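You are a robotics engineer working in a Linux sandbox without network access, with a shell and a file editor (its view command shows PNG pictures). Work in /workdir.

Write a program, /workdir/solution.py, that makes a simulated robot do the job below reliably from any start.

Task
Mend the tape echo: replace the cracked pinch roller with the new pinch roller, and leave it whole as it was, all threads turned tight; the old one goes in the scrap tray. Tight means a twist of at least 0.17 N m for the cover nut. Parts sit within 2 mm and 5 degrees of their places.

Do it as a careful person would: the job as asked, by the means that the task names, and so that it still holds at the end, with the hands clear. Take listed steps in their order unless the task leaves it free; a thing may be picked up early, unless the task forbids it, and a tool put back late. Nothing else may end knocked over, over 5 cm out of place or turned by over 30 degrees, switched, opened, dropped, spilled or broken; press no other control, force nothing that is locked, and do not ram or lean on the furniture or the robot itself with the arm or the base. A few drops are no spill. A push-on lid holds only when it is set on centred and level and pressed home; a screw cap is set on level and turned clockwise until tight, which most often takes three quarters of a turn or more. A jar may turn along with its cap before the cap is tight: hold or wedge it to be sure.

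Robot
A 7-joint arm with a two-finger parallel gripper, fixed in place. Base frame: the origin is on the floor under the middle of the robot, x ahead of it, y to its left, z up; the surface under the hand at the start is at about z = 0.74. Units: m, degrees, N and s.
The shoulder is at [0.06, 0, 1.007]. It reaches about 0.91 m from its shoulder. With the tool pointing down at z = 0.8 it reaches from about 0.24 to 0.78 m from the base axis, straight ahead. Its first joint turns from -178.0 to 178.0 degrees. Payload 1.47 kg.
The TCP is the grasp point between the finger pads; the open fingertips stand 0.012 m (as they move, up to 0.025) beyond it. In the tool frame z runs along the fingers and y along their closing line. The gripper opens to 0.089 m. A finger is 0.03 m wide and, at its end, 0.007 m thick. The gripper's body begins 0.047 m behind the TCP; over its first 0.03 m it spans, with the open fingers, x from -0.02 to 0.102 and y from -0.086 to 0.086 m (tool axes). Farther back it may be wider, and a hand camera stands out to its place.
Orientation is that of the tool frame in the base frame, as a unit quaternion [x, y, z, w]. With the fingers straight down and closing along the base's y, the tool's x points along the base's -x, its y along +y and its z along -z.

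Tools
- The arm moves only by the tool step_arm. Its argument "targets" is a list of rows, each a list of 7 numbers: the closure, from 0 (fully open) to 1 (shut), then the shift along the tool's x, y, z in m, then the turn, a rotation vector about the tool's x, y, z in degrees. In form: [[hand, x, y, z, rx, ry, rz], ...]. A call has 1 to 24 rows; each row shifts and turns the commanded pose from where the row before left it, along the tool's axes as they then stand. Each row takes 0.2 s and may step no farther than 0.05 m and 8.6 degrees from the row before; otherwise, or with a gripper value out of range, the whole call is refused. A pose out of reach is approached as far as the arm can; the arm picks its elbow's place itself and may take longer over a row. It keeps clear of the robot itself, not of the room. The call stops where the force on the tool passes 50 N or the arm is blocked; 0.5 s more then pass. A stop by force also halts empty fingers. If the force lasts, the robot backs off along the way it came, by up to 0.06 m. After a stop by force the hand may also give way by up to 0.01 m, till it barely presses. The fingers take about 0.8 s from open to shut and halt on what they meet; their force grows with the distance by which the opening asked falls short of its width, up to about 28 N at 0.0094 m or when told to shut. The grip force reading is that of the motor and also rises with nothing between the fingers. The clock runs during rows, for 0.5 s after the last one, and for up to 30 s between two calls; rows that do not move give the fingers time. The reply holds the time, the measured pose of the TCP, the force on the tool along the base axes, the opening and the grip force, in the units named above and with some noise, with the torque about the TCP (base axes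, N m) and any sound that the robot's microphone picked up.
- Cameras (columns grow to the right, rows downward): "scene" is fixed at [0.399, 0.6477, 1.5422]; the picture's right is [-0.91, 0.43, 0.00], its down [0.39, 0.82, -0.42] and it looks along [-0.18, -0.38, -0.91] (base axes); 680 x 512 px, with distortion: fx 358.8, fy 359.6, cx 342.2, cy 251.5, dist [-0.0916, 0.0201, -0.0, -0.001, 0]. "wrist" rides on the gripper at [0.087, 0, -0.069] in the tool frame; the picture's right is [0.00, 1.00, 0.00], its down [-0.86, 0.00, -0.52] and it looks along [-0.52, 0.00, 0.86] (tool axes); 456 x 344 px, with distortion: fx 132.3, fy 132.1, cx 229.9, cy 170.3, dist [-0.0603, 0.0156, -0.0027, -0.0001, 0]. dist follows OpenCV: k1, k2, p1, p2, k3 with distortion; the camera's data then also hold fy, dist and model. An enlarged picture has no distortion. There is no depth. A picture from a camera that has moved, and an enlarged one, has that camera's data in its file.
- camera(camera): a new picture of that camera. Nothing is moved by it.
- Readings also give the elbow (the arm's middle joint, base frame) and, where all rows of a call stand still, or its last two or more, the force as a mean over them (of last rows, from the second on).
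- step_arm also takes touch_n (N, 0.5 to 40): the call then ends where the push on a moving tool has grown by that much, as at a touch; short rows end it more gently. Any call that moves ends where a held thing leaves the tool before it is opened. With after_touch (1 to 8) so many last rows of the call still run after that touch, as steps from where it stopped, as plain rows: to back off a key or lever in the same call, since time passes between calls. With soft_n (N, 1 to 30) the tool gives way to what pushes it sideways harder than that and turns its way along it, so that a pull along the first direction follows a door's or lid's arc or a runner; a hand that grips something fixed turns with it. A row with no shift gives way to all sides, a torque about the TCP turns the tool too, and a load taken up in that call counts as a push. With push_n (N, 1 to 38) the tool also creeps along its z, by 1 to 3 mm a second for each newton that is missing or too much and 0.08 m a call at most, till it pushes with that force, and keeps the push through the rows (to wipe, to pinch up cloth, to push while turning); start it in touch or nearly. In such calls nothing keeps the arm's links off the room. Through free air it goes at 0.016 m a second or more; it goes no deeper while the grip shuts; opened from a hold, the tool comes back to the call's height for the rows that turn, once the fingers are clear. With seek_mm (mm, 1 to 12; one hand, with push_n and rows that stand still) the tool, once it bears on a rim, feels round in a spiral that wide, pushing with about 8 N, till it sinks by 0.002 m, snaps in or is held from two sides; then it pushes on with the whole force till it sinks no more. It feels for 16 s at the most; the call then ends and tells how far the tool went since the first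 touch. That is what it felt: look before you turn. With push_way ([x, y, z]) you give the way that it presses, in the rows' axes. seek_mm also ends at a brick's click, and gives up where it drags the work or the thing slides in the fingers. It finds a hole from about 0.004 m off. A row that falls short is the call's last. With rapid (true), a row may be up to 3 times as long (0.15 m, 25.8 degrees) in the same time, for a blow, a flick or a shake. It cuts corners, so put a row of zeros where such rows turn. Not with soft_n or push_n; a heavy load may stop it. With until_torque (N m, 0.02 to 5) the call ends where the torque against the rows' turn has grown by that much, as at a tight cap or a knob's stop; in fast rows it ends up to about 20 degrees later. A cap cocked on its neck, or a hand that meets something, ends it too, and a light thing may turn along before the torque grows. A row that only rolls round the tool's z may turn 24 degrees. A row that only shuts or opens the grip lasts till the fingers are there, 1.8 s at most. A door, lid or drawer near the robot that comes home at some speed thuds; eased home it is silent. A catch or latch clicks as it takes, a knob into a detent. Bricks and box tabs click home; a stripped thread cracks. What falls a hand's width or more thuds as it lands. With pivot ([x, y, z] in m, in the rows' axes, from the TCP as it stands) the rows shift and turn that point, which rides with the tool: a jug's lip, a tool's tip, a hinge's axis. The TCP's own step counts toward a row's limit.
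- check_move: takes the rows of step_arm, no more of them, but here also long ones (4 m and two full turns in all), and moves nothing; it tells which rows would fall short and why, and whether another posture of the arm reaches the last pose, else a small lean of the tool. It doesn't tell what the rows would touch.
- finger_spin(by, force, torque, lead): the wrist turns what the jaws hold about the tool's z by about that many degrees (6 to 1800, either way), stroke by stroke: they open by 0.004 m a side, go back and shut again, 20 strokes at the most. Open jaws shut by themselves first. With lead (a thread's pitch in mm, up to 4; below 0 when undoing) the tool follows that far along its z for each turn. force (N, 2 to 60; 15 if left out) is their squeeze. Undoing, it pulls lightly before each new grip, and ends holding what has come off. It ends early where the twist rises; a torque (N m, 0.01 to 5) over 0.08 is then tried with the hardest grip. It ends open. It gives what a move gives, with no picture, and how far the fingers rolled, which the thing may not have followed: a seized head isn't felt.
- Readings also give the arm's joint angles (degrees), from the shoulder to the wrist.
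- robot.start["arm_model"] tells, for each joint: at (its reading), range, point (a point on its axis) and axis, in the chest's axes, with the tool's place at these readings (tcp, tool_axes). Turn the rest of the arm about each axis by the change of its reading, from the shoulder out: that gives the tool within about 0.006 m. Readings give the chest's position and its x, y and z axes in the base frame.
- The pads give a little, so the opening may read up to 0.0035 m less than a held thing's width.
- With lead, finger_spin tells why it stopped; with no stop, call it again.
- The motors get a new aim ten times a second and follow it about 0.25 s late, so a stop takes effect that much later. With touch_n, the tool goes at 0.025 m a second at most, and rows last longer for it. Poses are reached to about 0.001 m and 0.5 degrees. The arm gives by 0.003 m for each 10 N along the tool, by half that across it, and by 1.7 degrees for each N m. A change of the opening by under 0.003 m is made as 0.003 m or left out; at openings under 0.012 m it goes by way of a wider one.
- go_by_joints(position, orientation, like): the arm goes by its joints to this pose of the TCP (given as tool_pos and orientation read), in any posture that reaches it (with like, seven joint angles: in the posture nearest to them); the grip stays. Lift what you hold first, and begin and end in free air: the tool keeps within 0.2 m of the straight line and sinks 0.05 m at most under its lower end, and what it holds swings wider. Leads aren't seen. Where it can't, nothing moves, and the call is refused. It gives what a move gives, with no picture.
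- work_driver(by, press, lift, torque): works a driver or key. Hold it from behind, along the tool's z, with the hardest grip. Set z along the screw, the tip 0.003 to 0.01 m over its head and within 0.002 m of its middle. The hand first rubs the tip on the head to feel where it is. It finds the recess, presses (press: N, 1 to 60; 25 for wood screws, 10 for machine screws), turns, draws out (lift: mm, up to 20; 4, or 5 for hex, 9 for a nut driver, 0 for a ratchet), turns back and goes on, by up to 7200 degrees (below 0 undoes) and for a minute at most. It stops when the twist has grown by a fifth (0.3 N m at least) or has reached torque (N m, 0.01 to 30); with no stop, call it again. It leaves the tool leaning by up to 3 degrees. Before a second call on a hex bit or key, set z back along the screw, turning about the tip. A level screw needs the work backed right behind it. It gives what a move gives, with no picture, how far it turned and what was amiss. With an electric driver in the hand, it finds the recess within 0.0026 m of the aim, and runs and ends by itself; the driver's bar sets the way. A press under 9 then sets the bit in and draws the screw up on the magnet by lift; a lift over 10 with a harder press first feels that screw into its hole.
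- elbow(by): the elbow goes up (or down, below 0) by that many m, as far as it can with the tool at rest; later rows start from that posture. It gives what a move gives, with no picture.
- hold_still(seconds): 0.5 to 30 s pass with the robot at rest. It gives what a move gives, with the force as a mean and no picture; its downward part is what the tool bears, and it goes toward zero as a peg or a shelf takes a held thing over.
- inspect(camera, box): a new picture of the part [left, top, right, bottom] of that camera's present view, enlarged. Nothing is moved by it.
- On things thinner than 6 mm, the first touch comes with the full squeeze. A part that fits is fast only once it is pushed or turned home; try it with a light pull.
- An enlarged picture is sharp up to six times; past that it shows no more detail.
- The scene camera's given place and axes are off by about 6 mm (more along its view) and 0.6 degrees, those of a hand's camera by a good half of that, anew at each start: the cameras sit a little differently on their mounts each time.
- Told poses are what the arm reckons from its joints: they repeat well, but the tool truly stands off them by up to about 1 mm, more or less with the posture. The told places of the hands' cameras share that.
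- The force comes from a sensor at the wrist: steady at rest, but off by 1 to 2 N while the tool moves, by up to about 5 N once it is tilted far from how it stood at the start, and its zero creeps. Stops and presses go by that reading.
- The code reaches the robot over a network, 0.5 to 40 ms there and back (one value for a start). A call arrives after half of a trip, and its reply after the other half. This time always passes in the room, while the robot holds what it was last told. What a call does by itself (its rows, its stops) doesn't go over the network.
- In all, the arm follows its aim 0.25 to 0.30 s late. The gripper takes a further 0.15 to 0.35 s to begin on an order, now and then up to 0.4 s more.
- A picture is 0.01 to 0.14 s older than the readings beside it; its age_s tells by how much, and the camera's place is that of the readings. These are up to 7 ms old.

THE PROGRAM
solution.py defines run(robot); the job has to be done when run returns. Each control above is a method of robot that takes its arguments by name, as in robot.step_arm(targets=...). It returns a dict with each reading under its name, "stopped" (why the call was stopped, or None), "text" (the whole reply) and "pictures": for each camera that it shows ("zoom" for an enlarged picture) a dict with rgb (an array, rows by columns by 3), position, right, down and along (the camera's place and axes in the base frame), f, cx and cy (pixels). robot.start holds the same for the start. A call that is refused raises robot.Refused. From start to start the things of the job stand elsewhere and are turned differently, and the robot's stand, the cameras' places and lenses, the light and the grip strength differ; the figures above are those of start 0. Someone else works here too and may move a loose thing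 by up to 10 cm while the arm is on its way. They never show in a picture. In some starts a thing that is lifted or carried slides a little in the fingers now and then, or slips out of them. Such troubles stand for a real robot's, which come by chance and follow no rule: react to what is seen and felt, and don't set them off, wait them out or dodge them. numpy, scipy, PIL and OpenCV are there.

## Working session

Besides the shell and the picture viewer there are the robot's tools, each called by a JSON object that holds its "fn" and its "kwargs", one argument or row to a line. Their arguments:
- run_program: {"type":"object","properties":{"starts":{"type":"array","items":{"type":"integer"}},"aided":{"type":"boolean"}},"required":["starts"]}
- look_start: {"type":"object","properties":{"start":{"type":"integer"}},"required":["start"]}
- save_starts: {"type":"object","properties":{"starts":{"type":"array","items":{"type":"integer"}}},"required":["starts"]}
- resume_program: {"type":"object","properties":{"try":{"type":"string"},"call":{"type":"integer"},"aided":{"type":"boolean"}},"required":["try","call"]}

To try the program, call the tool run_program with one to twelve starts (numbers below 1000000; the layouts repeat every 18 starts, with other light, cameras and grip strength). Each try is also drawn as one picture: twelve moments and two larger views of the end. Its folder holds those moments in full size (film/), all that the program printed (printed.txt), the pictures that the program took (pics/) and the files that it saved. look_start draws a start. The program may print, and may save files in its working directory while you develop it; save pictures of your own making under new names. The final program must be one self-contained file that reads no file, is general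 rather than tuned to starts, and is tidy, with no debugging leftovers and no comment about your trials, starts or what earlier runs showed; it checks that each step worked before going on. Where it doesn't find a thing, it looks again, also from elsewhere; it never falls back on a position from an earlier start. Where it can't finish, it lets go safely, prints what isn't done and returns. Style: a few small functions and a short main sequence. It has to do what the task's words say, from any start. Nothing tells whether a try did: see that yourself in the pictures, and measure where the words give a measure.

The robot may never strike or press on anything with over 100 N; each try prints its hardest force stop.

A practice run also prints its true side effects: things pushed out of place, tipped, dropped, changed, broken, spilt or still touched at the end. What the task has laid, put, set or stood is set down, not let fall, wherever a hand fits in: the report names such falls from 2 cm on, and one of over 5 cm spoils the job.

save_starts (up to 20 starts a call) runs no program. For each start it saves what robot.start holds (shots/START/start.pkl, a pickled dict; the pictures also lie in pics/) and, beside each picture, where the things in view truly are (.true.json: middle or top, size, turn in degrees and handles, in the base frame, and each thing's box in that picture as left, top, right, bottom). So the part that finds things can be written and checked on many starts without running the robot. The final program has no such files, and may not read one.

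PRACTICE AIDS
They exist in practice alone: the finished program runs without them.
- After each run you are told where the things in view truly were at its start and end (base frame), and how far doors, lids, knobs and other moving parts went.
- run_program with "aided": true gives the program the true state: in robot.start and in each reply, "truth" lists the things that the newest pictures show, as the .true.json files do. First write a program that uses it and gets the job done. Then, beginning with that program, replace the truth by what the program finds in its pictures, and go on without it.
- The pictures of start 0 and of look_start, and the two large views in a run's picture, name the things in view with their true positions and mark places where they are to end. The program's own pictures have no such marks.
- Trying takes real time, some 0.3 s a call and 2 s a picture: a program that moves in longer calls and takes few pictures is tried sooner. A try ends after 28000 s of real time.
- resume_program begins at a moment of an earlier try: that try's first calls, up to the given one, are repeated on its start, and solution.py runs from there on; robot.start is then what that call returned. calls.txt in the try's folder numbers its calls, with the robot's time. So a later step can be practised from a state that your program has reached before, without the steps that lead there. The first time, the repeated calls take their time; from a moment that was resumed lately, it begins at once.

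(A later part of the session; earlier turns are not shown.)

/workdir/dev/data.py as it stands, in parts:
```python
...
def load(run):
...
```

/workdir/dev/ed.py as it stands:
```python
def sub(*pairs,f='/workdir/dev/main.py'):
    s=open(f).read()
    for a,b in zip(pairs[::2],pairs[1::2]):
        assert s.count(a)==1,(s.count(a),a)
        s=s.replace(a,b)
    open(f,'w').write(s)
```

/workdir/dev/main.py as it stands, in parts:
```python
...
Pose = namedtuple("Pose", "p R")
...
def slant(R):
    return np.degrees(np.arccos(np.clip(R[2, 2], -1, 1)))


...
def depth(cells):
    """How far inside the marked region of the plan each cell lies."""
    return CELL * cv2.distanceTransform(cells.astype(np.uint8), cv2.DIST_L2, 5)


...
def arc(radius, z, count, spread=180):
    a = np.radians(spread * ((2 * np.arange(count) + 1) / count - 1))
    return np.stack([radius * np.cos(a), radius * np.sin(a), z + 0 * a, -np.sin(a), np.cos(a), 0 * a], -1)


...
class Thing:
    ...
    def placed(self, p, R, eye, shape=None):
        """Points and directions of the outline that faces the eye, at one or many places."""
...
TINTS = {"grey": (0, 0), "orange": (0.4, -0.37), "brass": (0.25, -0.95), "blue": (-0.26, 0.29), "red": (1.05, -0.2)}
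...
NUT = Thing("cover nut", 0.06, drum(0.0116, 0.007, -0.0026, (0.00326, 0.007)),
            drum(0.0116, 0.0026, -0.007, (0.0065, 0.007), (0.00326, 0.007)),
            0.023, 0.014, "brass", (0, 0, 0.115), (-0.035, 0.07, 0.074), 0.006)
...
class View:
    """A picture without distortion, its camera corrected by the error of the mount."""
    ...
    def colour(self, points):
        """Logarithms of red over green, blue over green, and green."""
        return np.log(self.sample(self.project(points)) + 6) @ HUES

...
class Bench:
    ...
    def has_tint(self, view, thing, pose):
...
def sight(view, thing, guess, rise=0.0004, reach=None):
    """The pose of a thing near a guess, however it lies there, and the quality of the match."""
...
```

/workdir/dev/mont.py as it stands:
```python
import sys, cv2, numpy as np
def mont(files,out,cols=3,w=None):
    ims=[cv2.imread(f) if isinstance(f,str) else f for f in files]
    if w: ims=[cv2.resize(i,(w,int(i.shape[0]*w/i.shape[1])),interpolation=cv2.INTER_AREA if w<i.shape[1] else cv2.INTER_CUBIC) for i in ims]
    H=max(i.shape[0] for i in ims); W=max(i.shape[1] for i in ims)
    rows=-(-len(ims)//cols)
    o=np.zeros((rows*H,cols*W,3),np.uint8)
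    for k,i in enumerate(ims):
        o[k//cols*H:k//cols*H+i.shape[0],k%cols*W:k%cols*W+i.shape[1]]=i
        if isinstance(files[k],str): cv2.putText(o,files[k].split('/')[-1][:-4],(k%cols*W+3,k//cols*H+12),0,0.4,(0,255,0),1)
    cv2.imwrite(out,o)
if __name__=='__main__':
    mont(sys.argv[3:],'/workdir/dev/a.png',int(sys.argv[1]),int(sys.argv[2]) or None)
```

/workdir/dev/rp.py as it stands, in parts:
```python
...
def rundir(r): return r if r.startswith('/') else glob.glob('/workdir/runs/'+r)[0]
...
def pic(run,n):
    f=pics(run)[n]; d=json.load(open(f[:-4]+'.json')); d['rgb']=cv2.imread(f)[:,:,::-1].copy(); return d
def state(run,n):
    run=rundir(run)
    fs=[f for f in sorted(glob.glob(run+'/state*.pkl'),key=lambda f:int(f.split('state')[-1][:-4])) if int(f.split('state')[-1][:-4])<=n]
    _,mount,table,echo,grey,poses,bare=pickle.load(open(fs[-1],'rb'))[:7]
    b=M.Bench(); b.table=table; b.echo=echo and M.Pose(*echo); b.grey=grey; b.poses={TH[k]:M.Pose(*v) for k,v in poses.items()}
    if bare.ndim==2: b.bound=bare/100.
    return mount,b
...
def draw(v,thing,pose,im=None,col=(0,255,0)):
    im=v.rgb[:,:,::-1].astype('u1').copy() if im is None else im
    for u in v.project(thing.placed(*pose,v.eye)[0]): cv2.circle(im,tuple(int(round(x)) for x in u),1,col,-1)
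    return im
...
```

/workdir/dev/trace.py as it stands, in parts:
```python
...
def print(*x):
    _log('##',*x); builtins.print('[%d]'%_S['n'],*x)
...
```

```bash
cd /workdir; sed -n 680,1100p dev/main.py; cat dev/trace.py; cat dev/mk.sh; cat dev/rp.py; cat dev/u8.py
```

```text
        return [Pose(at(p, bench.table + z - (z if thing is TRAY else thing.height / 2)), R)
                for z in heights for p, R in marked(view, MARKS[thing], bench.table + z)]
    ground = arm.p + square(0.45, 0.0025)
    ground = at(ground, bench.relief(ground))[depth(~bench.tabletop())[cell(ground)] < 0.02]
    tiles = [arm.enlarge((u, v), 2.8) for v in (0.16, 0.45) for u in (0.2, 0.5, 0.8)]
    attitudes = [lying(0, [0])] + [lying(90, range(0, 180, 36))] * (thing in bench.missing)
    return [pose for some in attitudes for pose in likeliest(bench, thing, tiles, ground, some)]


def likeliest(bench, part, views, ground, attitudes):
    """The few poses on the ground at which the views show most of a part's outline, in its colour."""
    found = []
    for view in views:
        base = ground[view.shows(view.project(ground))]
        for R in attitudes if len(base) else []:
            places = base + part.rest(R) * UP
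            score = view.contrast(*part.placed(places, R, view.eye), 1.3)
            poses = [(score[i], Pose(places[i], R)) for i in peaks(score, places, 8, 0.015)]
            found += [(score - bench.doubt(part, pose.p), pose) for score, pose in poses
                      if bench.has_tint(view, part, pose)]
    if not found:
        return []
    score, poses = zip(*found)
    return [poses[i] for i in peaks(np.array(score), np.array([pose.p for pose in poses]), 4, 0.02)]


def pin_down(arm, bench, thing, pose):
    """Look at a thing from two sides; the pose where the lines of sight meet, or None if they do not."""
    across, eyes = [], []
    for swing in (-50, 50):
        hover(arm, bench, pose.p, OVERLOOK, azimuth(pose.p) + swing)
        view = arm.look(pose.p, thing.span + 0.02)
        seen = recognise(view, bench, thing, pose, 0.004 * (thing is not TRAY))
        if not seen:
            return None
        pose, ray = seen[0], unit(seen[0].p - view.eye)
        across.append(np.eye(3) - np.outer(ray, ray))
        eyes.append(across[-1] @ view.eye)
    p, miss = np.linalg.lstsq(np.vstack(across), np.concatenate(eyes), rcond=None)[:2]
    level = bench.table if thing is TRAY else bench.relief(p) + thing.rest(pose.R)
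    if miss.sum() > 0.002 ** 2 or p[2] < bench.table - 0.005:
        return None
    bench.map_table(arm.look())
    return Pose(at(p, level) if abs(p[2] - level) < 0.003 or thing is TRAY else p, pose.R)


def search(arm, bench, thing):
    """Search for a thing from above where it was last, and then from all round the echo."""
    around = [bench.on_echo((x, y, 0)).p for x, y in ((0, 0), (-0.25, 0), (0, 0.2), (0.25, 0), (0, -0.15))]
    for place in ([bench.missing[thing]] if thing in bench.missing else []) + around:
        hover(arm, bench, place, LOOKOUT)
        seen = [recognise(arm.look(guess.p, thing.span), bench, thing, guess) for guess in suspects(arm, bench, thing)]
        rated = [(merit - bench.doubt(thing, pose.p), pose) for pose, merit in filter(None, seen)]
        for merit, pose in sorted(rated, key=lambda entry: -entry[0])[:2]:
            pose = merit > 0.2 and pin_down(arm, bench, thing, pose)
            if pose:
                return pose
    raise Setback(f"the {thing.name} is not to be seen")


def find(arm, bench, thing):
    """The pose of a thing, seen afresh where it was last or else searched for."""
    if thing in bench.poses:
        last = bench.poses[thing].p
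        on_echo = last[2] > bench.table + 0.06
        hover(arm, bench, last, OVERLOOK, bench.fitting_yaw(thing) if on_echo else None)
        if on_echo:
            check_echo(arm, bench)
        if examine(arm, bench, thing, bench.poses[thing]):
            return bench.poses[thing]
        bench.lose(thing, last)
    bench.poses[thing] = search(arm, bench, thing)
    return bench.poses[thing]


def find_echo(arm, bench):
    """Find the shut echo by its blue cover, from where the scene camera shows it or from elsewhere."""
    size = arm.robot.start["pictures"]["scene"]["rgb"].shape[1::-1]
    scene = View(arm.robot.inspect(camera="scene", box=[0, 0, *size])["pictures"]["zoom"], np.zeros(6))
    top = bench.table + NUT.seat[2]
    places = [pose.p for pose in marked(scene, COVER_MARK, top)[:1]]
    for place in places + [SHOULDER + turn(way * UP) @ (0.5, 0, 0) for way in (20, 65, -25, 45, 0, -65)]:
        hover(arm, bench, place, LOOKOUT)
        for p, R in marked(arm.look(), COVER_MARK, top):
            hover(arm, bench, p, LOOKOUT)
            pose, quality = sight(arm.look(p, 0.3), SHUT_ECHO, Pose(at(p, bench.table), R), 0.01, 0.02)
            if quality > LIKENESS:
                return Pose(at(pose.p, bench.table), pose.R)
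    raise Setback("the tape echo is not to be seen")


def check_echo(arm, bench):
    """See where the echo stands now: it is loose, and may have been nudged or moved."""
    shape = SHUT_ECHO if bench.seated(COVER) else OPEN_ECHO
    middle = bench.on_echo((0, 0.02, 0.07)).p
    pose, quality = sight(arm.look(middle, shape.span), shape, bench.echo)
    if quality < LIKENESS:
        stance = arm.p, arm.yaw
        hover(arm, bench, middle, LOOKOUT)
        pose, quality = sight(arm.look(middle, 0.5), shape, bench.echo, reach=0.12)
        glide(arm, bench, *stance)
    if quality > LIKENESS:
        shift = np.linalg.norm(pose.p - bench.echo.p)
        bench.move_echo(Pose(at(pose.p, bench.table), pose.R))
        if shift > 0.02:
            raise Setback("the tape echo has been moved")


def check_hold(arm):
    """See how the part sits in the fingers; keeps what was thought if it is not made out."""
    part, (offset, tilt) = arm.load, arm.hold
    view = arm.look(arm.p + arm.R @ offset, 0.07 if part.round else 0.16)

    def best(reach, slides, tips, slack):
        places = offset + square(reach, 0.001)
        places = places[np.abs(places[:, 1]) < 0.0025]
        tries = [(arm.p + (places + slide * UP) @ arm.R.T, arm.R @ tool_axes(0, tilt + tip).T)
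                 for slide in slides for tip in tips]
        return match(view, part, tries, 0.001, np.array(slack), arm.R)

    kept = best(0.002, [0], [0], [0.002, 0.001, 0.0003, 0.5, 1.5, 0.5])
    slid = best(0.008, [0, 0.004, 0.008], [0, -8, 8, -16, 16, -28, 28, -40, 40], [0.004, 0.001, 0.002, 0.5, 5, 0.5])
    pose, quality = slid if slid[1] > kept[1] + 0.1 else kept
    if quality > 0.35:
        x, _, z = pose.R[:, 2] @ arm.R
        arm.hold = Hold((pose.p - arm.p) @ arm.R, np.degrees(np.arctan2(x, -z)))
    return quality > 0.35


# ---------------------------------------------------------------- handling

def gap_for(part):
    return part.width + (0.016 if part.round else 0.019)


def best_stance(arm, bench, part, middle, stances):
    """Of the stances (yaw, lean, offset of the part, merit), the least hemmed in that the arm reaches."""
    heights, shape, rated = bench.heights(part), hand_shape(gap_for(part)), []
    grounds = [(widened(heights, margin), cost) for margin, cost in CROWDING]
    for yaw, lean, offset, merit in stances:
        R = tool_axes(yaw, lean)
        p, twist = middle - R @ offset, abs(wrap(yaw - azimuth(middle)))
        if twist < 152 and np.linalg.norm(p - WRIST * R[:, 2] - SHOULDER) < WRIST_REACH + 0.02:
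            crowding = sum(cost * (points[:, 2] < ground[cell(points)] - 0.002).any()
                           for points in (p + piece @ R.T for piece in shape) for ground, cost in grounds)
            rated.append((merit - crowding - 30 * bench.failed(middle, yaw) - twist / 100, p, yaw, lean, offset))
    for _, p, yaw, lean, offset in sorted(rated, key=lambda stance: -stance[0])[:25]:
        if arm.reaches(p, yaw, lean) and arm.reaches(p + 0.06 * UP, yaw, lean):
            return yaw, lean, offset
    raise Setback(f"the hand cannot get there with the {part.name}")


def grip_offset(height, lean):
    """Where between the fingers to take a part whose middle is so high, keeping their tips off its support."""
    room, s, c = height - 0.0018, abs(np.sin(np.radians(lean))), np.cos(np.radians(lean))
    inset = np.clip((room - 0.0034 * c) / max(s, 1e-3), 0.003, HALF_FINGER) if lean else HALF_FINGER
    return np.array([np.sign(lean) * (inset - HALF_FINGER), 0, max(0.02, FINGERTIP - (room - inset * s) / c)])


def upright_lean(R, yaw, lean):
    """The lean at which a part with these axes stands upright, if taken at this yaw and lean."""
    x, _, z = R[:, 2] @ tool_axes(yaw, lean)
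    return np.degrees(np.arctan2(x, -z))


def along_cover(bench, pose):
    """The yaw along the cover that keeps it the same way round as on the echo."""
    usual = bench.fitting_yaw(COVER)
    return usual + wrap(2 * (heading(pose.R[:, 0]) - usual)) / 2


def choose_grip(arm, bench, part):
    """Yaw, lean and offset for taking a part; one that lies wrong is taken so that it can be tipped."""
    pose = bench.poses[part]
    if not part.round or bench.seated(part):
        yaw = bench.fitting_yaw(part) if part.round else along_cover(bench, pose)
        return yaw, 0, grip_offset(part.height / 2, 0)
    yaws = range(0, 360, 10) if abs(slant(pose.R) - 90) > 75 else heading(pose.R[:, 2]) + np.array([0, 180])
    stances = []
    for yaw in yaws:
        leans = {0: 0, 12: -16, 24: -18, 36: -20}
        for lean in TIPPING if slant(pose.R) > 60 and part is not OLD_ROLLER else ():
            if slant(pose.R) > 160 and lean > 0 or -40 < upright_lean(pose.R, yaw, lean) < 70:
                leans[lean] = 15
        stances += [(yaw, lean, grip_offset(part.rest(pose.R), lean), merit) for lean, merit in leans.items()]
        stances += [(yaw, 0, grip_offset(part.rest(pose.R), 0) + (x, 0, 0), -20) for x in (-0.01, 0.01)]
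    return best_stance(arm, bench, part, pose.p, stances)


def reach_for(arm, bench, part):
    """Find a part and bring the open fingers round it, looking once more from close by."""
    pose = find(arm, bench, part)
    yaw, lean, offset = choose_grip(arm, bench, part)
    bench.failures.append((pose.p, yaw))
    near = pose.p - tool_axes(yaw, lean) @ (offset + (0, 0, 0.04))
    arm.grip(gap_for(part))
    glide(arm, bench, near, yaw, lean)
    arm.lower(near, yaw, lean)
    seen = examine(arm, bench, part, pose, 0.008)
    if not seen or part.round and abs(seen.R[:, 2] @ pose.R[:, 2]) < 0.8:
        raise Setback(f"the {part.name} does not lie as it did")
    yaw = yaw if part.round else along_cover(bench, seen)
    R = tool_axes(yaw, lean)
    arm.lower(seen.p - R @ (offset + (0, 0, 0.014)), yaw, lean)
    arm.lower(seen.p - R @ offset, yaw, lean, 0.003, 0.006)
    arm.hold = Hold((seen.p - arm.p) @ R * (1, 0, 1), upright_lean(seen.R, yaw, lean))


def take(arm, bench, part):
    """Take a part from wherever it lies, unscrewing or easing it off if it is in its seat."""
    reach_for(arm, bench, part)
    seated = bench.seated(part)
    if seated and part is NUT:
        unscrew(arm)
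    else:
        arm.grip(0)
    if abs(arm.opening - part.width) > 0.004:
        raise Setback(f"the fingers missed the {part.name}")
    bench.failures.pop()
    arm.load = part
    arm.move(arm.p + 0.012 * UP, step=0.001 if seated else 0.003, **({"soft_n": 2} if seated and part is CAP else {}))
    del bench.poses[part]


def unscrew(arm):
    for _ in range(7):
        if "come off" in arm.call("finger_spin", by=-1800, lead=-1.0, torque=0.6):
            arm.closure = 1.0
            return
    raise Setback("the cover nut does not come off")


def set_down(arm, bench, place, yaws, more_leans=(0,)):
    """Set the held part on what lies at a place, as near to upright as the hand can lean."""
    part, (offset, tilt) = arm.load, arm.hold
    flat = next(lean for lean in wrap(tilt + np.array([0, 90, -90, 180])) if -38 < lean < 68)
    attitude = tool_axes(0, flat) @ tool_axes(0, tilt).T
    middle = place + part.rest(attitude) * UP
    stances = [(yaw, flat + more, offset, -more / 2) for yaw in yaws for more in more_leans]
    yaw, lean, _ = best_stance(arm, bench, part, middle, stances) if len(stances) > 1 else stances[0][:3]
    R = tool_axes(yaw, lean)
    glide(arm, bench, middle - R @ offset, yaw, lean)
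    check_hold(arm)
    p = middle - R @ arm.hold.offset
    p[2] = max(p[2], place[2] + FINGERTIP * abs(R[2, 2]) + HALF_FINGER * abs(R[2, 0]))
    arm.lower(p + 0.01 * UP, yaw, lean)
    if not arm.feel_down(p[2] - 0.008):
        raise Setback(f"nothing is there to bear the {part.name}")
    bench.poses[part] = Pose(at(arm.held_pose().p, middle[2]), turn(yaw * UP) @ attitude)
    arm.grip(gap_for(part))
    arm.move(arm.p + 0.03 * UP, step=0.01)


def park(arm, bench, on_perch):
    """Set the held part down on its perch on the echo, or on a free spot of the table."""
    if arm.load is COVER:
        set_down(arm, bench, bench.on_echo(COVER.perch).p, [bench.fitting_yaw(COVER)])
    else:
        set_down(arm, bench, bench.on_echo(arm.load.perch).p if on_perch else bench.free_spot(arm.p), range(0, 360, 10))


def well_held(arm):
    (x, _, z), tilt = arm.hold
    return abs(tilt) < 9 and abs(x) < 0.008 and z < FINGERTIP + 0.002


def fetch(arm, bench, part):
    """End with the part upright and well within the fingers, setting it down and taking it anew as needed."""
    for _ in range(7):
        if not arm.load:
            take(arm, bench, part)
        if check_hold(arm) and well_held(arm):
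            return
        park(arm, bench, False)
    raise Setback(f"the {part.name} does not come to sit well in the fingers")


def fit(arm, bench, part):
    """Fetch a part, line it up over its seat and feel it down into it."""
    if arm.load is COVER:       # it hides the echo, which has to be seen afresh
        park(arm, bench, True)
    fetch(arm, bench, part)
    glide(arm, bench, at(bench.on_echo(part.seat).p, bench.table + 0.145), bench.fitting_yaw(part))
    if part is not COVER:
        check_echo(arm, bench)
    seat, yaw = bench.on_echo(part.seat).p + part.proud * UP, bench.fitting_yaw(part)
    if not (check_hold(arm) and well_held(arm)):
        raise Setback(f"the {part.name} has slid in the fingers")
    lean = arm.hold.tilt if abs(arm.hold.tilt) > 1.5 else 0
    p = seat - tool_axes(yaw, lean) @ arm.hold.offset
    arm.settle(at(p, arm.p[2]), yaw, lean)
    arm.lower(p + 0.026 * UP, yaw, lean)
    arm.settle(p + 0.025 * UP, yaw, lean)
    arm.feel_down(p[2] - 0.004)
    if arm.p[2] > p[2] + 0.0025:
        arm.call("step_arm", targets=arm.still(4), push_n=6, seek_mm=3)
        arm.feel_down(p[2] - 0.004)
    if arm.p[2] > p[2] + 0.0025:
        raise Setback(f"the {part.name} does not go into its place")
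    bench.poses[part], arm.load = Pose(seat, bench.echo.R), None


def confirm_seated(arm, bench, part):
    """Let go of a part, rise and see that it sits where it belongs."""
    arm.grip(gap_for(part))
    arm.move(arm.p + 0.02 * UP, step=0.005)
    arm.move(at(arm.p, bench.table + OVERLOOK))
    if not (examine(arm, bench, part, bench.on_echo(part.seat)) and bench.seated(part)):
        raise Setback(f"the {part.name} is not seen in its place")


def touch_top(arm, top, margin):
    """Height of a top near this point, felt with the shut fingers, which stay on it."""
    arm.move(at(arm.p, top[2] + SHUT_TIP + margin + 0.008), step=0.01)
    arm.grip(0)
    arm.lower(top + (SHUT_TIP + margin) * UP, None, 0)
    if not arm.feel_down(top[2] + SHUT_TIP - margin, 0.001):
        raise Setback("the fingers met nothing where a part should be")
    return arm.p[2] - SHUT_TIP


# ---------------------------------------------------------------- the steps

def get_bearings(arm, bench):
    """Find the echo and see from three sides what stands round it."""
    arm.grip(FULL_OPENING)
    arm.unwind(bench.table + LOOKOUT)
    bench.echo = find_echo(arm, bench)
    for x in (0.2, -0.2, 0):
        hover(arm, bench, bench.on_echo((x, 0.04, 0)).p, LOOKOUT)
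        bench.map_table(arm.look())
    view = arm.look(bench.on_echo(COVER.perch).p, 0.3)
    margins = np.vstack([line((x, -0.02, 0.0655), (x, 0.1, 0.0655), 20) for x in (-0.108, 0.108)])
    pose, quality = sight(view, SHUT_ECHO, bench.echo, 0.01)
    if quality < LIKENESS:
        raise Setback("the tape echo is no longer seen where it stood")
    bench.grey = np.median(view.colour(SHUT_ECHO.placed(*pose, None, margins)[0]), 0)[:2]


def calibrate(arm, bench):
    """Find the error of the wrist camera's mount and the table's height, by looking at the nut and touching it."""
    bench.poses = {COVER: bench.on_echo(COVER.seat)}
    nut, way = bench.on_echo(NUT.seat), azimuth(bench.echo.p)
    views, pixels = [], []
    for height, aside, swing in ((0.27, 0, 0), (OVERLOOK, 0, -80), (OVERLOOK, 0.05, 0), (OVERLOOK, 0, 80), (OVERLOOK, 0, 0)):
        hover(arm, bench, nut.p + turn(way * UP) @ (-aside, aside, 0), height, way + swing)
        views.append(arm.look(nut.p, 0.08))
        pose, quality = sight(views[-1], NUT, nut, 0.01, 0.018)
        if quality < LIKENESS:
            get_bearings(arm, bench)
            raise Setback("the cover nut is not seen on the cover")
        pixels.append(views[-1].project(pose.p))

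    def misfit(x, z):
        errors = [view.remount(x[:6]).project(at(x[6:], z)) - pixel for view, pixel in zip(views, pixels)]
        return np.concatenate(errors + [x[:3] / 0.004, x[3:6] / 0.25])

    first = least_squares(misfit, [*arm.mount, *nut.p[:2]], x_scale="jac", args=(nut.p[2],))
    z = touch_top(arm, at(first.x[6:], nut.p[2] + NUT.height / 2), 0.012) - NUT.height / 2
    best = least_squares(misfit, first.x, x_scale="jac", args=(z,))
    if np.abs(best.fun).max() > 6:
        raise Setback("the views of the cover nut do not agree")
    arm.mount, bench.table = best.x[:6], z - NUT.seat[2]
    bench.echo = Pose(at(best.x[6:], bench.table), bench.echo.R)
    bench.poses = {part: bench.on_echo(part.seat) for part in (NUT, COVER, CAP, OLD_ROLLER)}
    arm.move(arm.p + 0.03 * UP, step=0.01)
    arm.grip(FULL_OPENING)


def lay_aside(arm, bench, part):
    """Take a part off and see it lie on its perch; a small one that has come to lie on the table may stay there."""
    if not arm.load:
        if part.round and not bench.seated(part) and find(arm, bench, part).p[2] < bench.table + 0.03:
            return
        take(arm, bench, part)
    check_hold(arm)
    park(arm, bench, abs(arm.hold.tilt) < 12)
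    if not examine(arm, bench, part, bench.poses[part]):
        raise Setback(f"the {part.name} is not seen where it was set")


def in_tray(bench, part):
    tray, pose = bench.poses[TRAY], bench.poses[part]
    return (np.abs((pose.p - tray.p) @ tray.R) < (0.042, 0.035, 0.02)).all()


def scrap(arm, bench, part):
    """Set a part down in the scrap tray and see it lie there."""
    tray = find(arm, bench, TRAY)
    if not arm.load:
        take(arm, bench, part)
    check_hold(arm)
    set_down(arm, bench, at(tray.p, bench.table + TRAY_BLOCKS[1][4]), range(0, 360, 10), (0, 12, 24))
    find(arm, bench, part)
    if not (examine(arm, bench, TRAY, tray) and in_tray(bench, part)):
        raise Setback(f"the {part.name} is not seen in the tray")


def put_back(arm, bench, part):
    fit(arm, bench, part)
    confirm_seated(arm, bench, part)


def press_on(arm, bench, cap):
    """Set the cap on the spindle and press, harder each time, until it snaps home."""
    arm.sounds = ""
    fit(arm, bench, cap)
    top = at(arm.held_pose().p, bench.table + cap.seat[2] + cap.height / 2)
    arm.grip(gap_for(cap))
    touch_top(arm, top + cap.proud * UP, 0.006)
    for force in (14, 20, 26, 32, 38):
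        if "snap" not in arm.sounds:
            arm.call("step_arm", targets=arm.still(8), push_n=force, soft_n=2)
    if "snap" not in arm.sounds and touch_top(arm, top, 0.004) > top[2] + 0.0008:
        raise Setback("the roller cap does not snap home")
    arm.move(arm.p + 0.01 * UP, step=0.003)
    confirm_seated(arm, bench, cap)


def screw_on(arm, bench, nut):
    """Set the nut on the stud, turn it tight and feel that it stands as low as it did."""


# ======== development trace ========
import builtins, pickle, time, traceback
np.set_printoptions(precision=4, suppress=True, linewidth=200)
_S={'truth':{},'n':0,'pic':0,'rec':[]}
_NAMES={'cracked roller':'cracked pinch roller','new roller':'new pinch roller'}
def _log(*x):
    with open('log.txt','a') as f: builtins.print(*x,file=f)
def print(*x):
    _log('##',*x); builtins.print('[%d]'%_S['n'],*x)
class _Proxy:
    def __init__(s,r): s._r=r; s.start=r.start; s.Refused=r.Refused
    def __getattr__(s,name):
        def f(**k):
            _S['n']+=1
            try: r=getattr(s._r,name)(**k)
            except s._r.Refused as e: _S['n']-=1; _log('REFUSED',name,e); raise
            for t in r.get('truth',[]):
                if 'size' in t and 'centre' in t: _S['truth'][t['name']]=t
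            if name=='inspect': _S['pic']=_S['n']
            if name=='check_move':
                if 'short' in r['text']: _log('  ',_S['n'],'check',r['text'][:110])
            elif 'tool_pos' in r:
                kk={a:b for a,b in k.items() if a not in('targets','like','orientation','position')}
                if r['stopped'] or r.get('heard') or name!='step_arm' or 'push_n' in k:
                    _log('  ',_S['n'],name,kk,'t',r['clock'],r['tool_pos'],'F',r['force'],'w',r['gripper_width'],'gf',r['grip_force'],(r['stopped'] or '').replace('the force on the tool changed by as much as was asked','touch')[:60].split(';')[0],r.get('heard') or '',r.get('fingers rolled',''),r['joint angles'] if name!='step_arm' else '')
            return r
        return f
def _err(thing,pose):
    t=_S['truth'].get(_NAMES.get(thing.name,thing.name))
    if not t or pose is None or thing.name in('tape echo',): return ''
    return 'err %s tilt %d'%(((pose.p-t['centre'])*1000).round(1),t['tilt'])
_match=match
def match(view,thing,tries,step,slack,axes=np.eye(3)):
    pose,q=_match(view,thing,tries,step,slack,axes); _S.setdefault('m',[]).append((view,pose,q)); _S['m']=_S['m'][-4:]
    return pose,q
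def _see(view,thing,pose,q,more=''):
    _log('   #%d'%_S['pic'],thing.name,'q %.2f'%q,pose.p,'slant %.0f yaw %.1f'%(slant(pose.R),heading(pose.R[:,2 if thing.round else 0])),_err(thing,pose),more)
    _S['rec'].append((_S['pic'],thing.name,pose.p,pose.R,q,view.eye,view.axes,view.f,view.centre,dict(_S['truth']))); pickle.dump(_S['rec'],open('rec.pkl','wb'))
def _wrap(name,show=lambda a,r:''):
    g=globals()[name]
    def f(*a,**k):
        r=g(*a,**k); _log(' ',_S['n'],name,*[x.name for x in a if isinstance(x,Thing)],show(a,r)); return r
    globals()[name]=f
_wrap('best_stance',lambda a,r:'at %s rel %.0f lean %.0f x %.3f %s'%(a[3],wrap(azimuth(a[3])-r[0]),r[1],r[2][0],_gap(a,r)))
def _gap(a,r):
    H=a[1].heights(a[2]); R=tool_axes(*r[:2]); p=a[3]-R@r[2]
    im=np.clip((H-a[1].table)*800+(H>a[1].table)*40,0,255).astype('u1'); im=cv2.cvtColor(im,cv2.COLOR_GRAY2BGR); im[~a[1].tabletop(),0]=90
    c=lambda p:tuple(int(x) for x in((p[1]+.9)/CELL,(p[0]+.9)/CELL)); cv2.line(im,c(a[3]),c(a[3]+0.1*R[:,0]),(0,0,255)); cv2.imwrite('map%03d.png'%_S['n'],im[225:,75:][::-1,::-1])
    return [int(sum(cost*((q[:,2]<widened(H,m)[cell(q)]-.002).any()) for m,cost in CROWDING)) for q in (p+piece@R.T for piece in hand_shape(gap_for(a[2])))]
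_recognise=recognise
def recognise(view,bench,thing,guess,rise=0.0004):
    r=_recognise(view,bench,thing,guess,rise)
    if r: _log('      merit %.2f doubt %.2f'%(r[1],bench.doubt(thing,r[0].p))) if thing not in bench.poses else None
    else: _log('      no')
    return r
_sight=sight
def sight(view,thing,*a,**k):
    pose,q=_sight(view,thing,*a,**k); _see(view,thing,pose,q); return pose,q
_check_hold=check_hold
def check_hold(arm):
    _S['m']=[]; r=_check_hold(arm); v=_S['m'][0][0]; _see(v,arm.load,arm.held_pose(),max(m[2] for m in _S['m']),'hold %s tilt %.1f kept %.2f slid %.2f'%((arm.hold.offset*1000).round(1),arm.hold.tilt,_S['m'][0][2],_S['m'][1][2])); return r
_wrap('pin_down',lambda a,r:r and '%s %s'%(r.p,_err(a[2],r)))
_wrap('touch_top',lambda a,r:'%.4f vs %.4f'%(r,a[1][2]))
_persist=persist
def persist(arm,bench,step,*things):
    _log('=====',_S['n'],step.__name__,*[t.name for t in things],'t',arm.state['clock'])
    pickle.dump((_S['n'],arm.mount,bench.table,bench.echo and tuple(bench.echo),bench.grey,{k.name:tuple(v) for k,v in bench.poses.items()},(bench.bound*100).round().astype('u1'),{k.name:v for k,v in bench.missing.items()}),open('state%03d.pkl'%_S['n'],'wb'))
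    r=_persist(arm,bench,step,*things)
    if step is calibrate: _log('  mount',arm.mount,'table %.4f'%bench.table,'echo',bench.echo and bench.echo.p)
    return r
_run=run
def run(robot):
    try: _run(_Proxy(robot))
    except Exception: print(traceback.format_exc()[-900:])
#!/bin/bash
cd /workdir; cat dev/main.py dev/trace.py "$@" > solution.py; python3 -c "import solution"
"""replay helpers for runs made with main.py+trace"""
import sys,glob,json,pickle,cv2,numpy as np,importlib
sys.path.insert(0,'/workdir/dev')
import main as M
np.set_printoptions(precision=4, suppress=True, linewidth=190)
TH={t.name:t for t in (M.TRAY,M.COVER,M.NUT,M.CAP,M.OLD_ROLLER,M.NEW_ROLLER)}
def rundir(r): return r if r.startswith('/') else glob.glob('/workdir/runs/'+r)[0]
def pics(run):
    run=rundir(run)
    calls=[int(l.split()[0]) for l in open(run+'/calls.txt') if l.split()[-1]=='inspect']
    files=sorted(glob.glob(run+'/pics/*_zoom.png'),key=lambda f:int(f.split('/')[-1].split('_')[0]))
    return dict(zip(calls,files))
def pic(run,n):
    f=pics(run)[n]; d=json.load(open(f[:-4]+'.json')); d['rgb']=cv2.imread(f)[:,:,::-1].copy(); return d
def state(run,n):
    run=rundir(run)
    fs=[f for f in sorted(glob.glob(run+'/state*.pkl'),key=lambda f:int(f.split('state')[-1][:-4])) if int(f.split('state')[-1][:-4])<=n]
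    _,mount,table,echo,grey,poses,bare=pickle.load(open(fs[-1],'rb'))[:7]
    b=M.Bench(); b.table=table; b.echo=echo and M.Pose(*echo); b.grey=grey; b.poses={TH[k]:M.Pose(*v) for k,v in poses.items()}
    if bare.ndim==2: b.bound=bare/100.
    return mount,b
def view(run,n,m=None):
    return M.View(pic(run,n),state(run,m or n)[0])
def draw(v,thing,pose,im=None,col=(0,255,0)):
    im=v.rgb[:,:,::-1].astype('u1').copy() if im is None else im
    for u in v.project(thing.placed(*pose,v.eye)[0]): cv2.circle(im,tuple(int(round(x)) for x in u),1,col,-1)
    return im
if __name__=='__main__':
    # rp.py run cols width n1 n2 ...  -> a.png with the last fit of each picture drawn
    from mont import mont
    run=rundir(sys.argv[1]); P=pics(run); rec=pickle.load(open(run+'/rec.pkl','rb')); ims=[]
    for n in map(int,sys.argv[4:]):
        im=cv2.imread(P[n]); r=[x for x in rec if x[0]==n]
        if r:
            r=r[-1]; v=M.View(pic(run,n),np.zeros(6)); v.eye,v.axes=r[5],r[6]
            th=TH.get(r[1]) or M.OPEN_ECHO
            draw(v,th,(r[2],r[3]),im); cv2.putText(im,'%s q %.2f'%(r[1],r[4]),(3,40),0,0.7,(0,255,255),2)
        cv2.putText(im,str(n),(3,18),0,0.7,(0,255,0),2); ims.append(im)
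    mont(ims,'/workdir/dev/a.png',int(sys.argv[2]),int(sys.argv[3]))
from rp import *
from main import *
from mont import mont
import time
for run,ns,th in(('015_start1',range(83,91),NUT),('015_start1',range(118,126),NUT),('015_start0',(169,170,171,172,175,247,248),NEW_ROLLER)):
    rec=pickle.load(open(rundir(run)+'/rec.pkl','rb')); mount,b=state(run,160)
    for n in ns:
        r=[x for x in rec if x[0]==n][-1]; v=View(pic(run,n),mount); t=time.time()
        g=recognise(v,b,th,Pose(r[2],r[3])); print(n,r[2],g and ('%.2f'%g[1],round(slant(g[0].R))),'%.1fs'%(time.time()-t))
mount,b=state('015_start1',60); t=time.time()
for n in(31,53,111): b.map_table(View(pic('015_start1',n),mount))
print(time.time()-t); H=b.heights(); print(time.time()-t)
im=np.clip((H-b.table)*800+(H>b.table)*40,0,255).astype('u1'); im=cv2.cvtColor(im,cv2.COLOR_GRAY2BGR); im[~b.tabletop(),0]=90
cv2.imwrite('a.png',cv2.resize(im[225:,75:][::-1,::-1],None,fx=2,fy=2))
```

```bash
cd /workdir; sed -n 1098,1200p dev/main.py; cat dev/ed.py; cat dev/mont.py; ls runs
```

```text
def screw_on(arm, bench, nut):
    """Set the nut on the stud, turn it tight and feel that it stands as low as it did."""
    fit(arm, bench, nut)
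    tight = 0
    for _ in range(9):
        if tight < 2:
            tight = tight + 1 if "twist" in arm.call("finger_spin", by=1080, lead=1.0, torque=TWIST) else 0
    arm.grip(gap_for(nut))
    bench.poses[nut] = bench.on_echo(nut.seat)
    top = bench.poses[nut].p + nut.height / 2 * UP
    if tight < 2 or touch_top(arm, top + 0.003 * UP, 0.007) > top[2] + 0.0012:
        raise Setback("the cover nut does not come tight on the cover")
    arm.move(arm.p + 0.02 * UP, step=0.005)


def stand_clear(arm, bench):
    """Set down what is still held and lift the open hand clear of the work."""
    if arm.load:
        park(arm, bench, False)
    arm.move(at(arm.p, max(arm.p[2], bench.table + OVERLOOK + 0.05)))
    arm.grip(FULL_OPENING)


def back_off(arm, bench):
    """After a setback: note where a lost part fell, loosen empty fingers and draw back."""
    if arm.lost:
        bench.lose(arm.lost, arm.held_pose().p)
        arm.lost = None
    if not arm.load and arm.opening > 0.005:
        arm.grip(min(arm.opening + 0.008, FULL_OPENING))
    if arm.p[2] < bench.table + OVERLOOK:
        arm.move(arm.p + 0.03 * UP, step=0.006)


def persist(arm, bench, step, *things):
    """Do a step, beginning it anew after each setback; returns whether it got done."""
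    for attempt in range(8):
        try:
            if attempt:
                back_off(arm, bench)
            step(arm, bench, *things)
            return True
        except (Setback, arm.robot.Refused) as setback:
            print("Setback:", setback)
    return False


STEPS = [("find the tape echo", get_bearings),
         ("calibrate the camera", calibrate),
         ("find the scrap tray", find, TRAY),
         ("find the new roller", find, NEW_ROLLER),
         ("unscrew the cover nut", lay_aside, NUT),
         ("lift the head cover off", lay_aside, COVER),
         ("pull the roller cap off", lay_aside, CAP),
         ("put the cracked roller in the scrap tray", scrap, OLD_ROLLER),
         ("fit the new roller", put_back, NEW_ROLLER),
         ("press the roller cap on", press_on, CAP),
         ("put the head cover back", put_back, COVER),
         ("screw the cover nut tight", screw_on, NUT)]


def run(robot):
    arm, bench = Arm(robot), Bench()
    done = 0
    while done < len(STEPS) and persist(arm, bench, *STEPS[done][1:]):
        done += 1
    persist(arm, bench, stand_clear)
    left = [step[0] for step in STEPS[done:]]
    print("Not done: " + "; ".join(left) if left else "The tape echo is mended.")
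def sub(*pairs,f='/workdir/dev/main.py'):
    s=open(f).read()
    for a,b in zip(pairs[::2],pairs[1::2]):
        assert s.count(a)==1,(s.count(a),a)
        s=s.replace(a,b)
    open(f,'w').write(s)
import sys, cv2, numpy as np
def mont(files,out,cols=3,w=None):
    ims=[cv2.imread(f) if isinstance(f,str) else f for f in files]
    if w: ims=[cv2.resize(i,(w,int(i.shape[0]*w/i.shape[1])),interpolation=cv2.INTER_AREA if w<i.shape[1] else cv2.INTER_CUBIC) for i in ims]
    H=max(i.shape[0] for i in ims); W=max(i.shape[1] for i in ims)
    rows=-(-len(ims)//cols)
    o=np.zeros((rows*H,cols*W,3),np.uint8)
    for k,i in enumerate(ims):
        o[k//cols*H:k//cols*H+i.shape[0],k%cols*W:k%cols*W+i.shape[1]]=i
        if isinstance(files[k],str): cv2.putText(o,files[k].split('/')[-1][:-4],(k%cols*W+3,k//cols*H+12),0,0.4,(0,255,0),1)
    cv2.imwrite(out,o)
if __name__=='__main__':
    mont(sys.argv[3:],'/workdir/dev/a.png',int(sys.argv[1]),int(sys.argv[2]) or None)
002_start4
003_start0
004_start0
005_start0
006_start0
007_start0
008_start0
009_start0
010_start0
010_start7
011_start7
012_start1
012_start3
012_start5
013_start2
013_start4
013_start6
013_start7
013_start8
013_start9
014_start0
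015_start0
015_start1
016_start0
```

```bash
cd /workdir/dev; cat > u9.py <<'E'
from rp import *
from main import *
run='015_start1'
rec=pickle.load(open(rundir(run)+'/rec.pkl','rb')); mount,b=state(run,160)
n=88
r=[x for x in rec if x[0]==n][-1]; v=View(pic(run,n),mount)
print(r[2],slant(r[3]),r[4],r[9].get('cover nut'))
pose,q=sight(v,NUT,Pose(r[2],r[3])); print(pose.p,slant(pose.R),q,b.has_tint(v,NUT,pose))
thing=NUT
patch = np.vstack([arc(0.37 * thing.width, 0.45 * thing.height, 16), arc(thing.width / 2, 0, 6, 60)])
print(np.median(v.colour(thing.placed(*pose, v.eye, patch)[0]), 0)[:2] - b.grey)
cv2.imwrite('a.png',draw(v,NUT,pose))
E
python3 u9.py; sed -n 1,12p ../runs/016_start0/log.txt
```

```text
[ 0.4564 -0.0263  0.8557] 1.6305267849345033 0.8882888348967869 {'name': 'cover nut', 'centre': [0.455, -0.025, 0.855], 'size': [0.024, 0.024, 0.014], 'yaw': 28.0, 'tilt': 0, 'foot_top_z': [0.848, 0.862]}
[ 0.4564 -0.0264  0.8554] 0.029961202677812795 0.8770431732036952 False
[ 0.1697 -0.5656]
   see #0 cover nut q 0.69 [0.4269 0.4377 0.8548] slant 0.9 yaw 42.3 
   see #0 cover nut q 0.69 [0.427  0.4377 0.8547] slant 0.8 yaw 43.1 
   see #0 cover nut q 0.70 [0.4268 0.4379 0.8547] slant 1.2 yaw 19.3 
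   see #0 cover nut q 0.70 [0.427  0.4378 0.8548] slant 0.8 yaw 25.8 
   see #0 cover nut q 0.69 [0.427  0.4379 0.8547] slant 0.9 yaw 39.6 
   see #0 cover nut q 0.66 [0.4271 0.4379 0.8547] slant 1.0 yaw 25.0 
   see #0 cover nut q 0.70 [0.4269 0.4378 0.8548] slant 0.8 yaw 48.9 
   see #0 cover nut q 0.62 [0.4269 0.4374 0.8547] slant 1.7 yaw 38.4 
   see #0 cover nut q 0.70 [0.427  0.438  0.8548] slant 0.8 yaw 43.3 
   see #0 cover nut q 0.67 [0.4271 0.4378 0.8548] slant 0.7 yaw 59.7 
   see #0 cover nut q 0.68 [0.4271 0.4379 0.8547] slant 0.8 yaw 13.8 
   see #0 cover nut q 0.69 [0.4269 0.438  0.8548] slant 0.7 yaw 42.8 
```

View /workdir/dev/a.png

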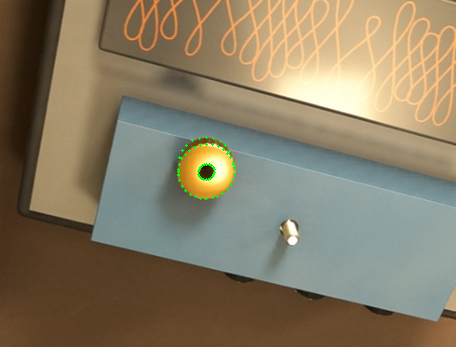

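```bash
cd /workdir/dev; python3 - <<'E'
from ed import sub
sub('''TINTS = {"grey": (0, 0), "orange": (0.4, -0.37), "brass": (0.25, -0.95), "blue": (-0.26, 0.29), "red": (1.05, -0.2)}''',
'''TINTS = {(0, 0): "grey", (0.4, -0.37): "orange", (0.25, -0.95): "brass", (0.15, -0.6): "brass",
         (-0.26, 0.29): "blue", (1.05, -0.2): "red"}''',
'''thing.tint == min(TINTS, key=lambda name: np.linalg.norm(tint - TINTS[name]))''',
'''thing.tint == TINTS[min(TINTS, key=lambda known: np.linalg.norm(tint - known))]''',
'(depth(top) < 0.01)','(depth(top) < 0.02)')
E
./mk.sh
```

```text
(no output)
```

{"fn": "run_program", "kwargs": {
  "starts": [1,8],
  "aided": true
}}

```text
start 1: the program ran to its end; ended at 718 s after 428 calls; force stops 0; side effects: none; picture: runs/017_start1/film.png
truly, at the start (base frame, m): tape echo middle [0.458, -0.072, 0.8], turned -106.0 degrees; new pinch roller middle [0.475, 0.119, 0.747], turned -58.0 degrees; head cover middle [0.424, -0.062, 0.827], turned -106.0 degrees; cover nut middle [0.424, -0.062, 0.855], turned -106.0 degrees; scrap tray top [0.39, 0.155, 0.744], turned 99.0 degrees; tape echo mix knob middle [0.349, -0.129, 0.778], turned to 135.0 degrees (shut 0.0, open 270.0); badge tin middle [0.37, -0.315, 0.749], turned -78.0 degrees; tape echo repeat knob middle [0.36, -0.088, 0.778], turned to 135.0 degrees (shut 0.0, open 270.0); blue card box left front ear middle [0.382, -0.401, 0.741], turned to -0.0 degrees (shut 90.0, open 0.0); memory stick pack middle [0.47, -0.315, 0.748], turned -6.0 degrees; tape echo time knob middle [0.372, -0.048, 0.778], turned to 135.0 degrees (shut 0.0, open 270.0); blue card box left side middle [0.483, -0.401, 0.741], turned to 0.0 degrees (shut 90.0, open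 0.0); blue card box inner wall middle [0.333, -0.52, 0.741], turned to 0.0 degrees (shut 90.0, open 0.0); blue card box wall top middle [0.358, -0.52, 0.741], turned to -0.0 degrees (shut 90.0, open 0.0); blue card box front wall middle [0.384, -0.52, 0.741], turned to -0.0 degrees (shut 90.0, open 0.0); cased cassette middle [0.6, -0.329, 0.775], turned 0.0 degrees
truly, at the end (base frame, m): tape echo middle [0.458, -0.072, 0.8], turned -106.0 degrees; new pinch roller middle [0.475, 0.119, 0.747], turned -58.0 degrees; head cover middle [0.424, -0.062, 0.827], turned -106.0 degrees; cover nut middle [0.424, -0.062, 0.855], turned -106.0 degrees; scrap tray top [0.39, 0.155, 0.744], turned 99.0 degrees; scrap tray middle [0.39, 0.155, 0.753], turned 99.0 degrees; tape echo time knob middle [0.372, -0.048, 0.778], turned to 135.0 degrees (shut 0.0, open 270.0); tape echo repeat knob middle [0.36, -0.088, 0.778], turned to 135.0 degrees (shut 0.0, open 270.0); tape echo mix knob middle [0.349, -0.129, 0.778], turned to 135.0 degrees (shut 0.0, open 270.0); tape echo leaflet middle [0.765, 0.123, 0.873], turned -102.0 degrees
truly, parts that move: tape echo mix knob turns from 0 (shut) to 270 (open) degrees: 135 at the start, 135 to 135 on the way, 135 at the end; tape echo repeat knob turns from 0 (shut) to 270 (open) degrees: 135 at the start, 135 to 135 on the way, 135 at the end; blue card box left front ear turns from 90 (shut) to 0 (open) degrees: -0 at the start, -0 to -0 on the way, -0 at the end; tape echo time knob turns from 0 (shut) to 270 (open) degrees: 135 at the start, 135 to 135 on the way, 135 at the end; blue card box left side turns from 90 (shut) to 0 (open) degrees: 0 at the start, 0 to 0 on the way, 0 at the end; blue card box inner wall turns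 from 90 (shut) to 0 (open) degrees: 0 at the start, 0 to 0 on the way, 0 at the end; blue card box wall top turns from 90 (shut) to 0 (open) degrees: -0 at the start, -0 to -0 on the way, -0 at the end; blue card box front wall turns from 90 (shut) to 0 (open) degrees: -0 at the start, -0 to -0 on the way, -0 at the end
[79] Setback: the scrap tray is not to be seen
[129] Setback: the scrap tray is not to be seen
[179] Setback: the scrap tray is not to be seen
[231] Setback: the scrap tray is not to be seen
[281] Setback: the scrap tray is not to be seen
[331] Setback: the scrap tray is not to be seen
[381] Setback: the scrap tray is not to be seen
[426] Setback: the scrap tray is not to be seen
[428] Not done: find the scrap tray; find the new roller; unscrew the cover nut; lift the head cover off; pull the roller cap off; put the cracked roller in the scrap tray; fit the new roller; press the roller cap on; put the head cover back; screw the cover nut tight

start 8: the program ran to its end; ended at 586 s after 363 calls; force stops 0; side effects: none; picture: runs/017_start8/film.png
truly, at the start (base frame, m): tape echo middle [0.592, 0.024, 0.8], turned -91.0 degrees; new pinch roller middle [0.821, 0.042, 0.747], turned 98.0 degrees; head cover middle [0.556, 0.024, 0.827], turned -91.0 degrees; cover nut middle [0.556, 0.024, 0.855], turned -91.0 degrees; scrap tray top [0.666, 0.229, 0.744], turned 95.0 degrees; tape echo mix knob middle [0.502, -0.059, 0.778], turned to 135.0 degrees (shut 0.0, open 270.0); tape echo repeat knob middle [0.502, -0.017, 0.778], turned to 135.0 degrees (shut 0.0, open 270.0); tape echo time knob middle [0.502, 0.025, 0.778], turned to 135.0 degrees (shut 0.0, open 270.0); badge tin middle [0.52, -0.315, 0.749], turned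 -78.0 degrees
truly, at the end (base frame, m): tape echo middle [0.592, 0.024, 0.8], turned -91.0 degrees; new pinch roller middle [0.821, 0.042, 0.747], turned 98.0 degrees; head cover middle [0.556, 0.024, 0.827], turned -91.0 degrees; cover nut middle [0.556, 0.024, 0.855], turned -91.0 degrees; scrap tray top [0.666, 0.229, 0.744], turned 95.0 degrees; tape echo time knob middle [0.502, 0.025, 0.778], turned to 135.0 degrees (shut 0.0, open 270.0); tape echo repeat knob middle [0.502, -0.017, 0.778], turned to 135.0 degrees (shut 0.0, open 270.0); tape echo mix knob middle [0.502, -0.059, 0.778], turned to 135.0 degrees (shut 0.0, open 270.0)
truly, parts that move: tape echo mix knob turns from 0 (shut) to 270 (open) degrees: 135 at the start, 135 to 135 on the way, 135 at the end; tape echo repeat knob turns from 0 (shut) to 270 (open) degrees: 135 at the start, 135 to 135 on the way, 135 at the end; tape echo time knob turns from 0 (shut) to 270 (open) degrees: 135 at the start, 135 to 135 on the way, 135 at the end; blue card box left side turns from 90 (shut) to 0 (open) degrees: 0 at the start, 0 to 0 on the way, 0 at the end; blue card box left front ear turns from 90 (shut) to 0 (open) degrees: -0 at the start, -0 to -0 on the way, -0 at the end; blue card box left back ear turns from 90 (shut) to 0 (open) degrees: 0 at the start, 0 to 0 on the way, 0 at the end; blue card box back wall turns from 90 (shut) to 0 (open) degrees: -0 at the start, -0 to -0 on the way, -0 at the end; blue card box front wall turns from 90 (shut) to 0 (open) degrees: -0 at the start, -0 to -0 on the way, -0 at the end
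[71] Setback: the scrap tray is not to be seen
[109] Setback: the scrap tray is not to be seen
[147] Setback: the scrap tray is not to be seen
[195] Setback: the scrap tray is not to be seen
[233] Setback: the scrap tray is not to be seen
[275] Setback: the scrap tray is not to be seen
[313] Setback: the scrap tray is not to be seen
[361] Setback: the scrap tray is not to be seen
[363] Not done: find the scrap tray; find the new roller; unscrew the cover nut; lift the head cover off; pull the roller cap off; put the cracked roller in the scrap tray; fit the new roller; press the roller cap on; put the head cover back; screw the cover nut tight
```

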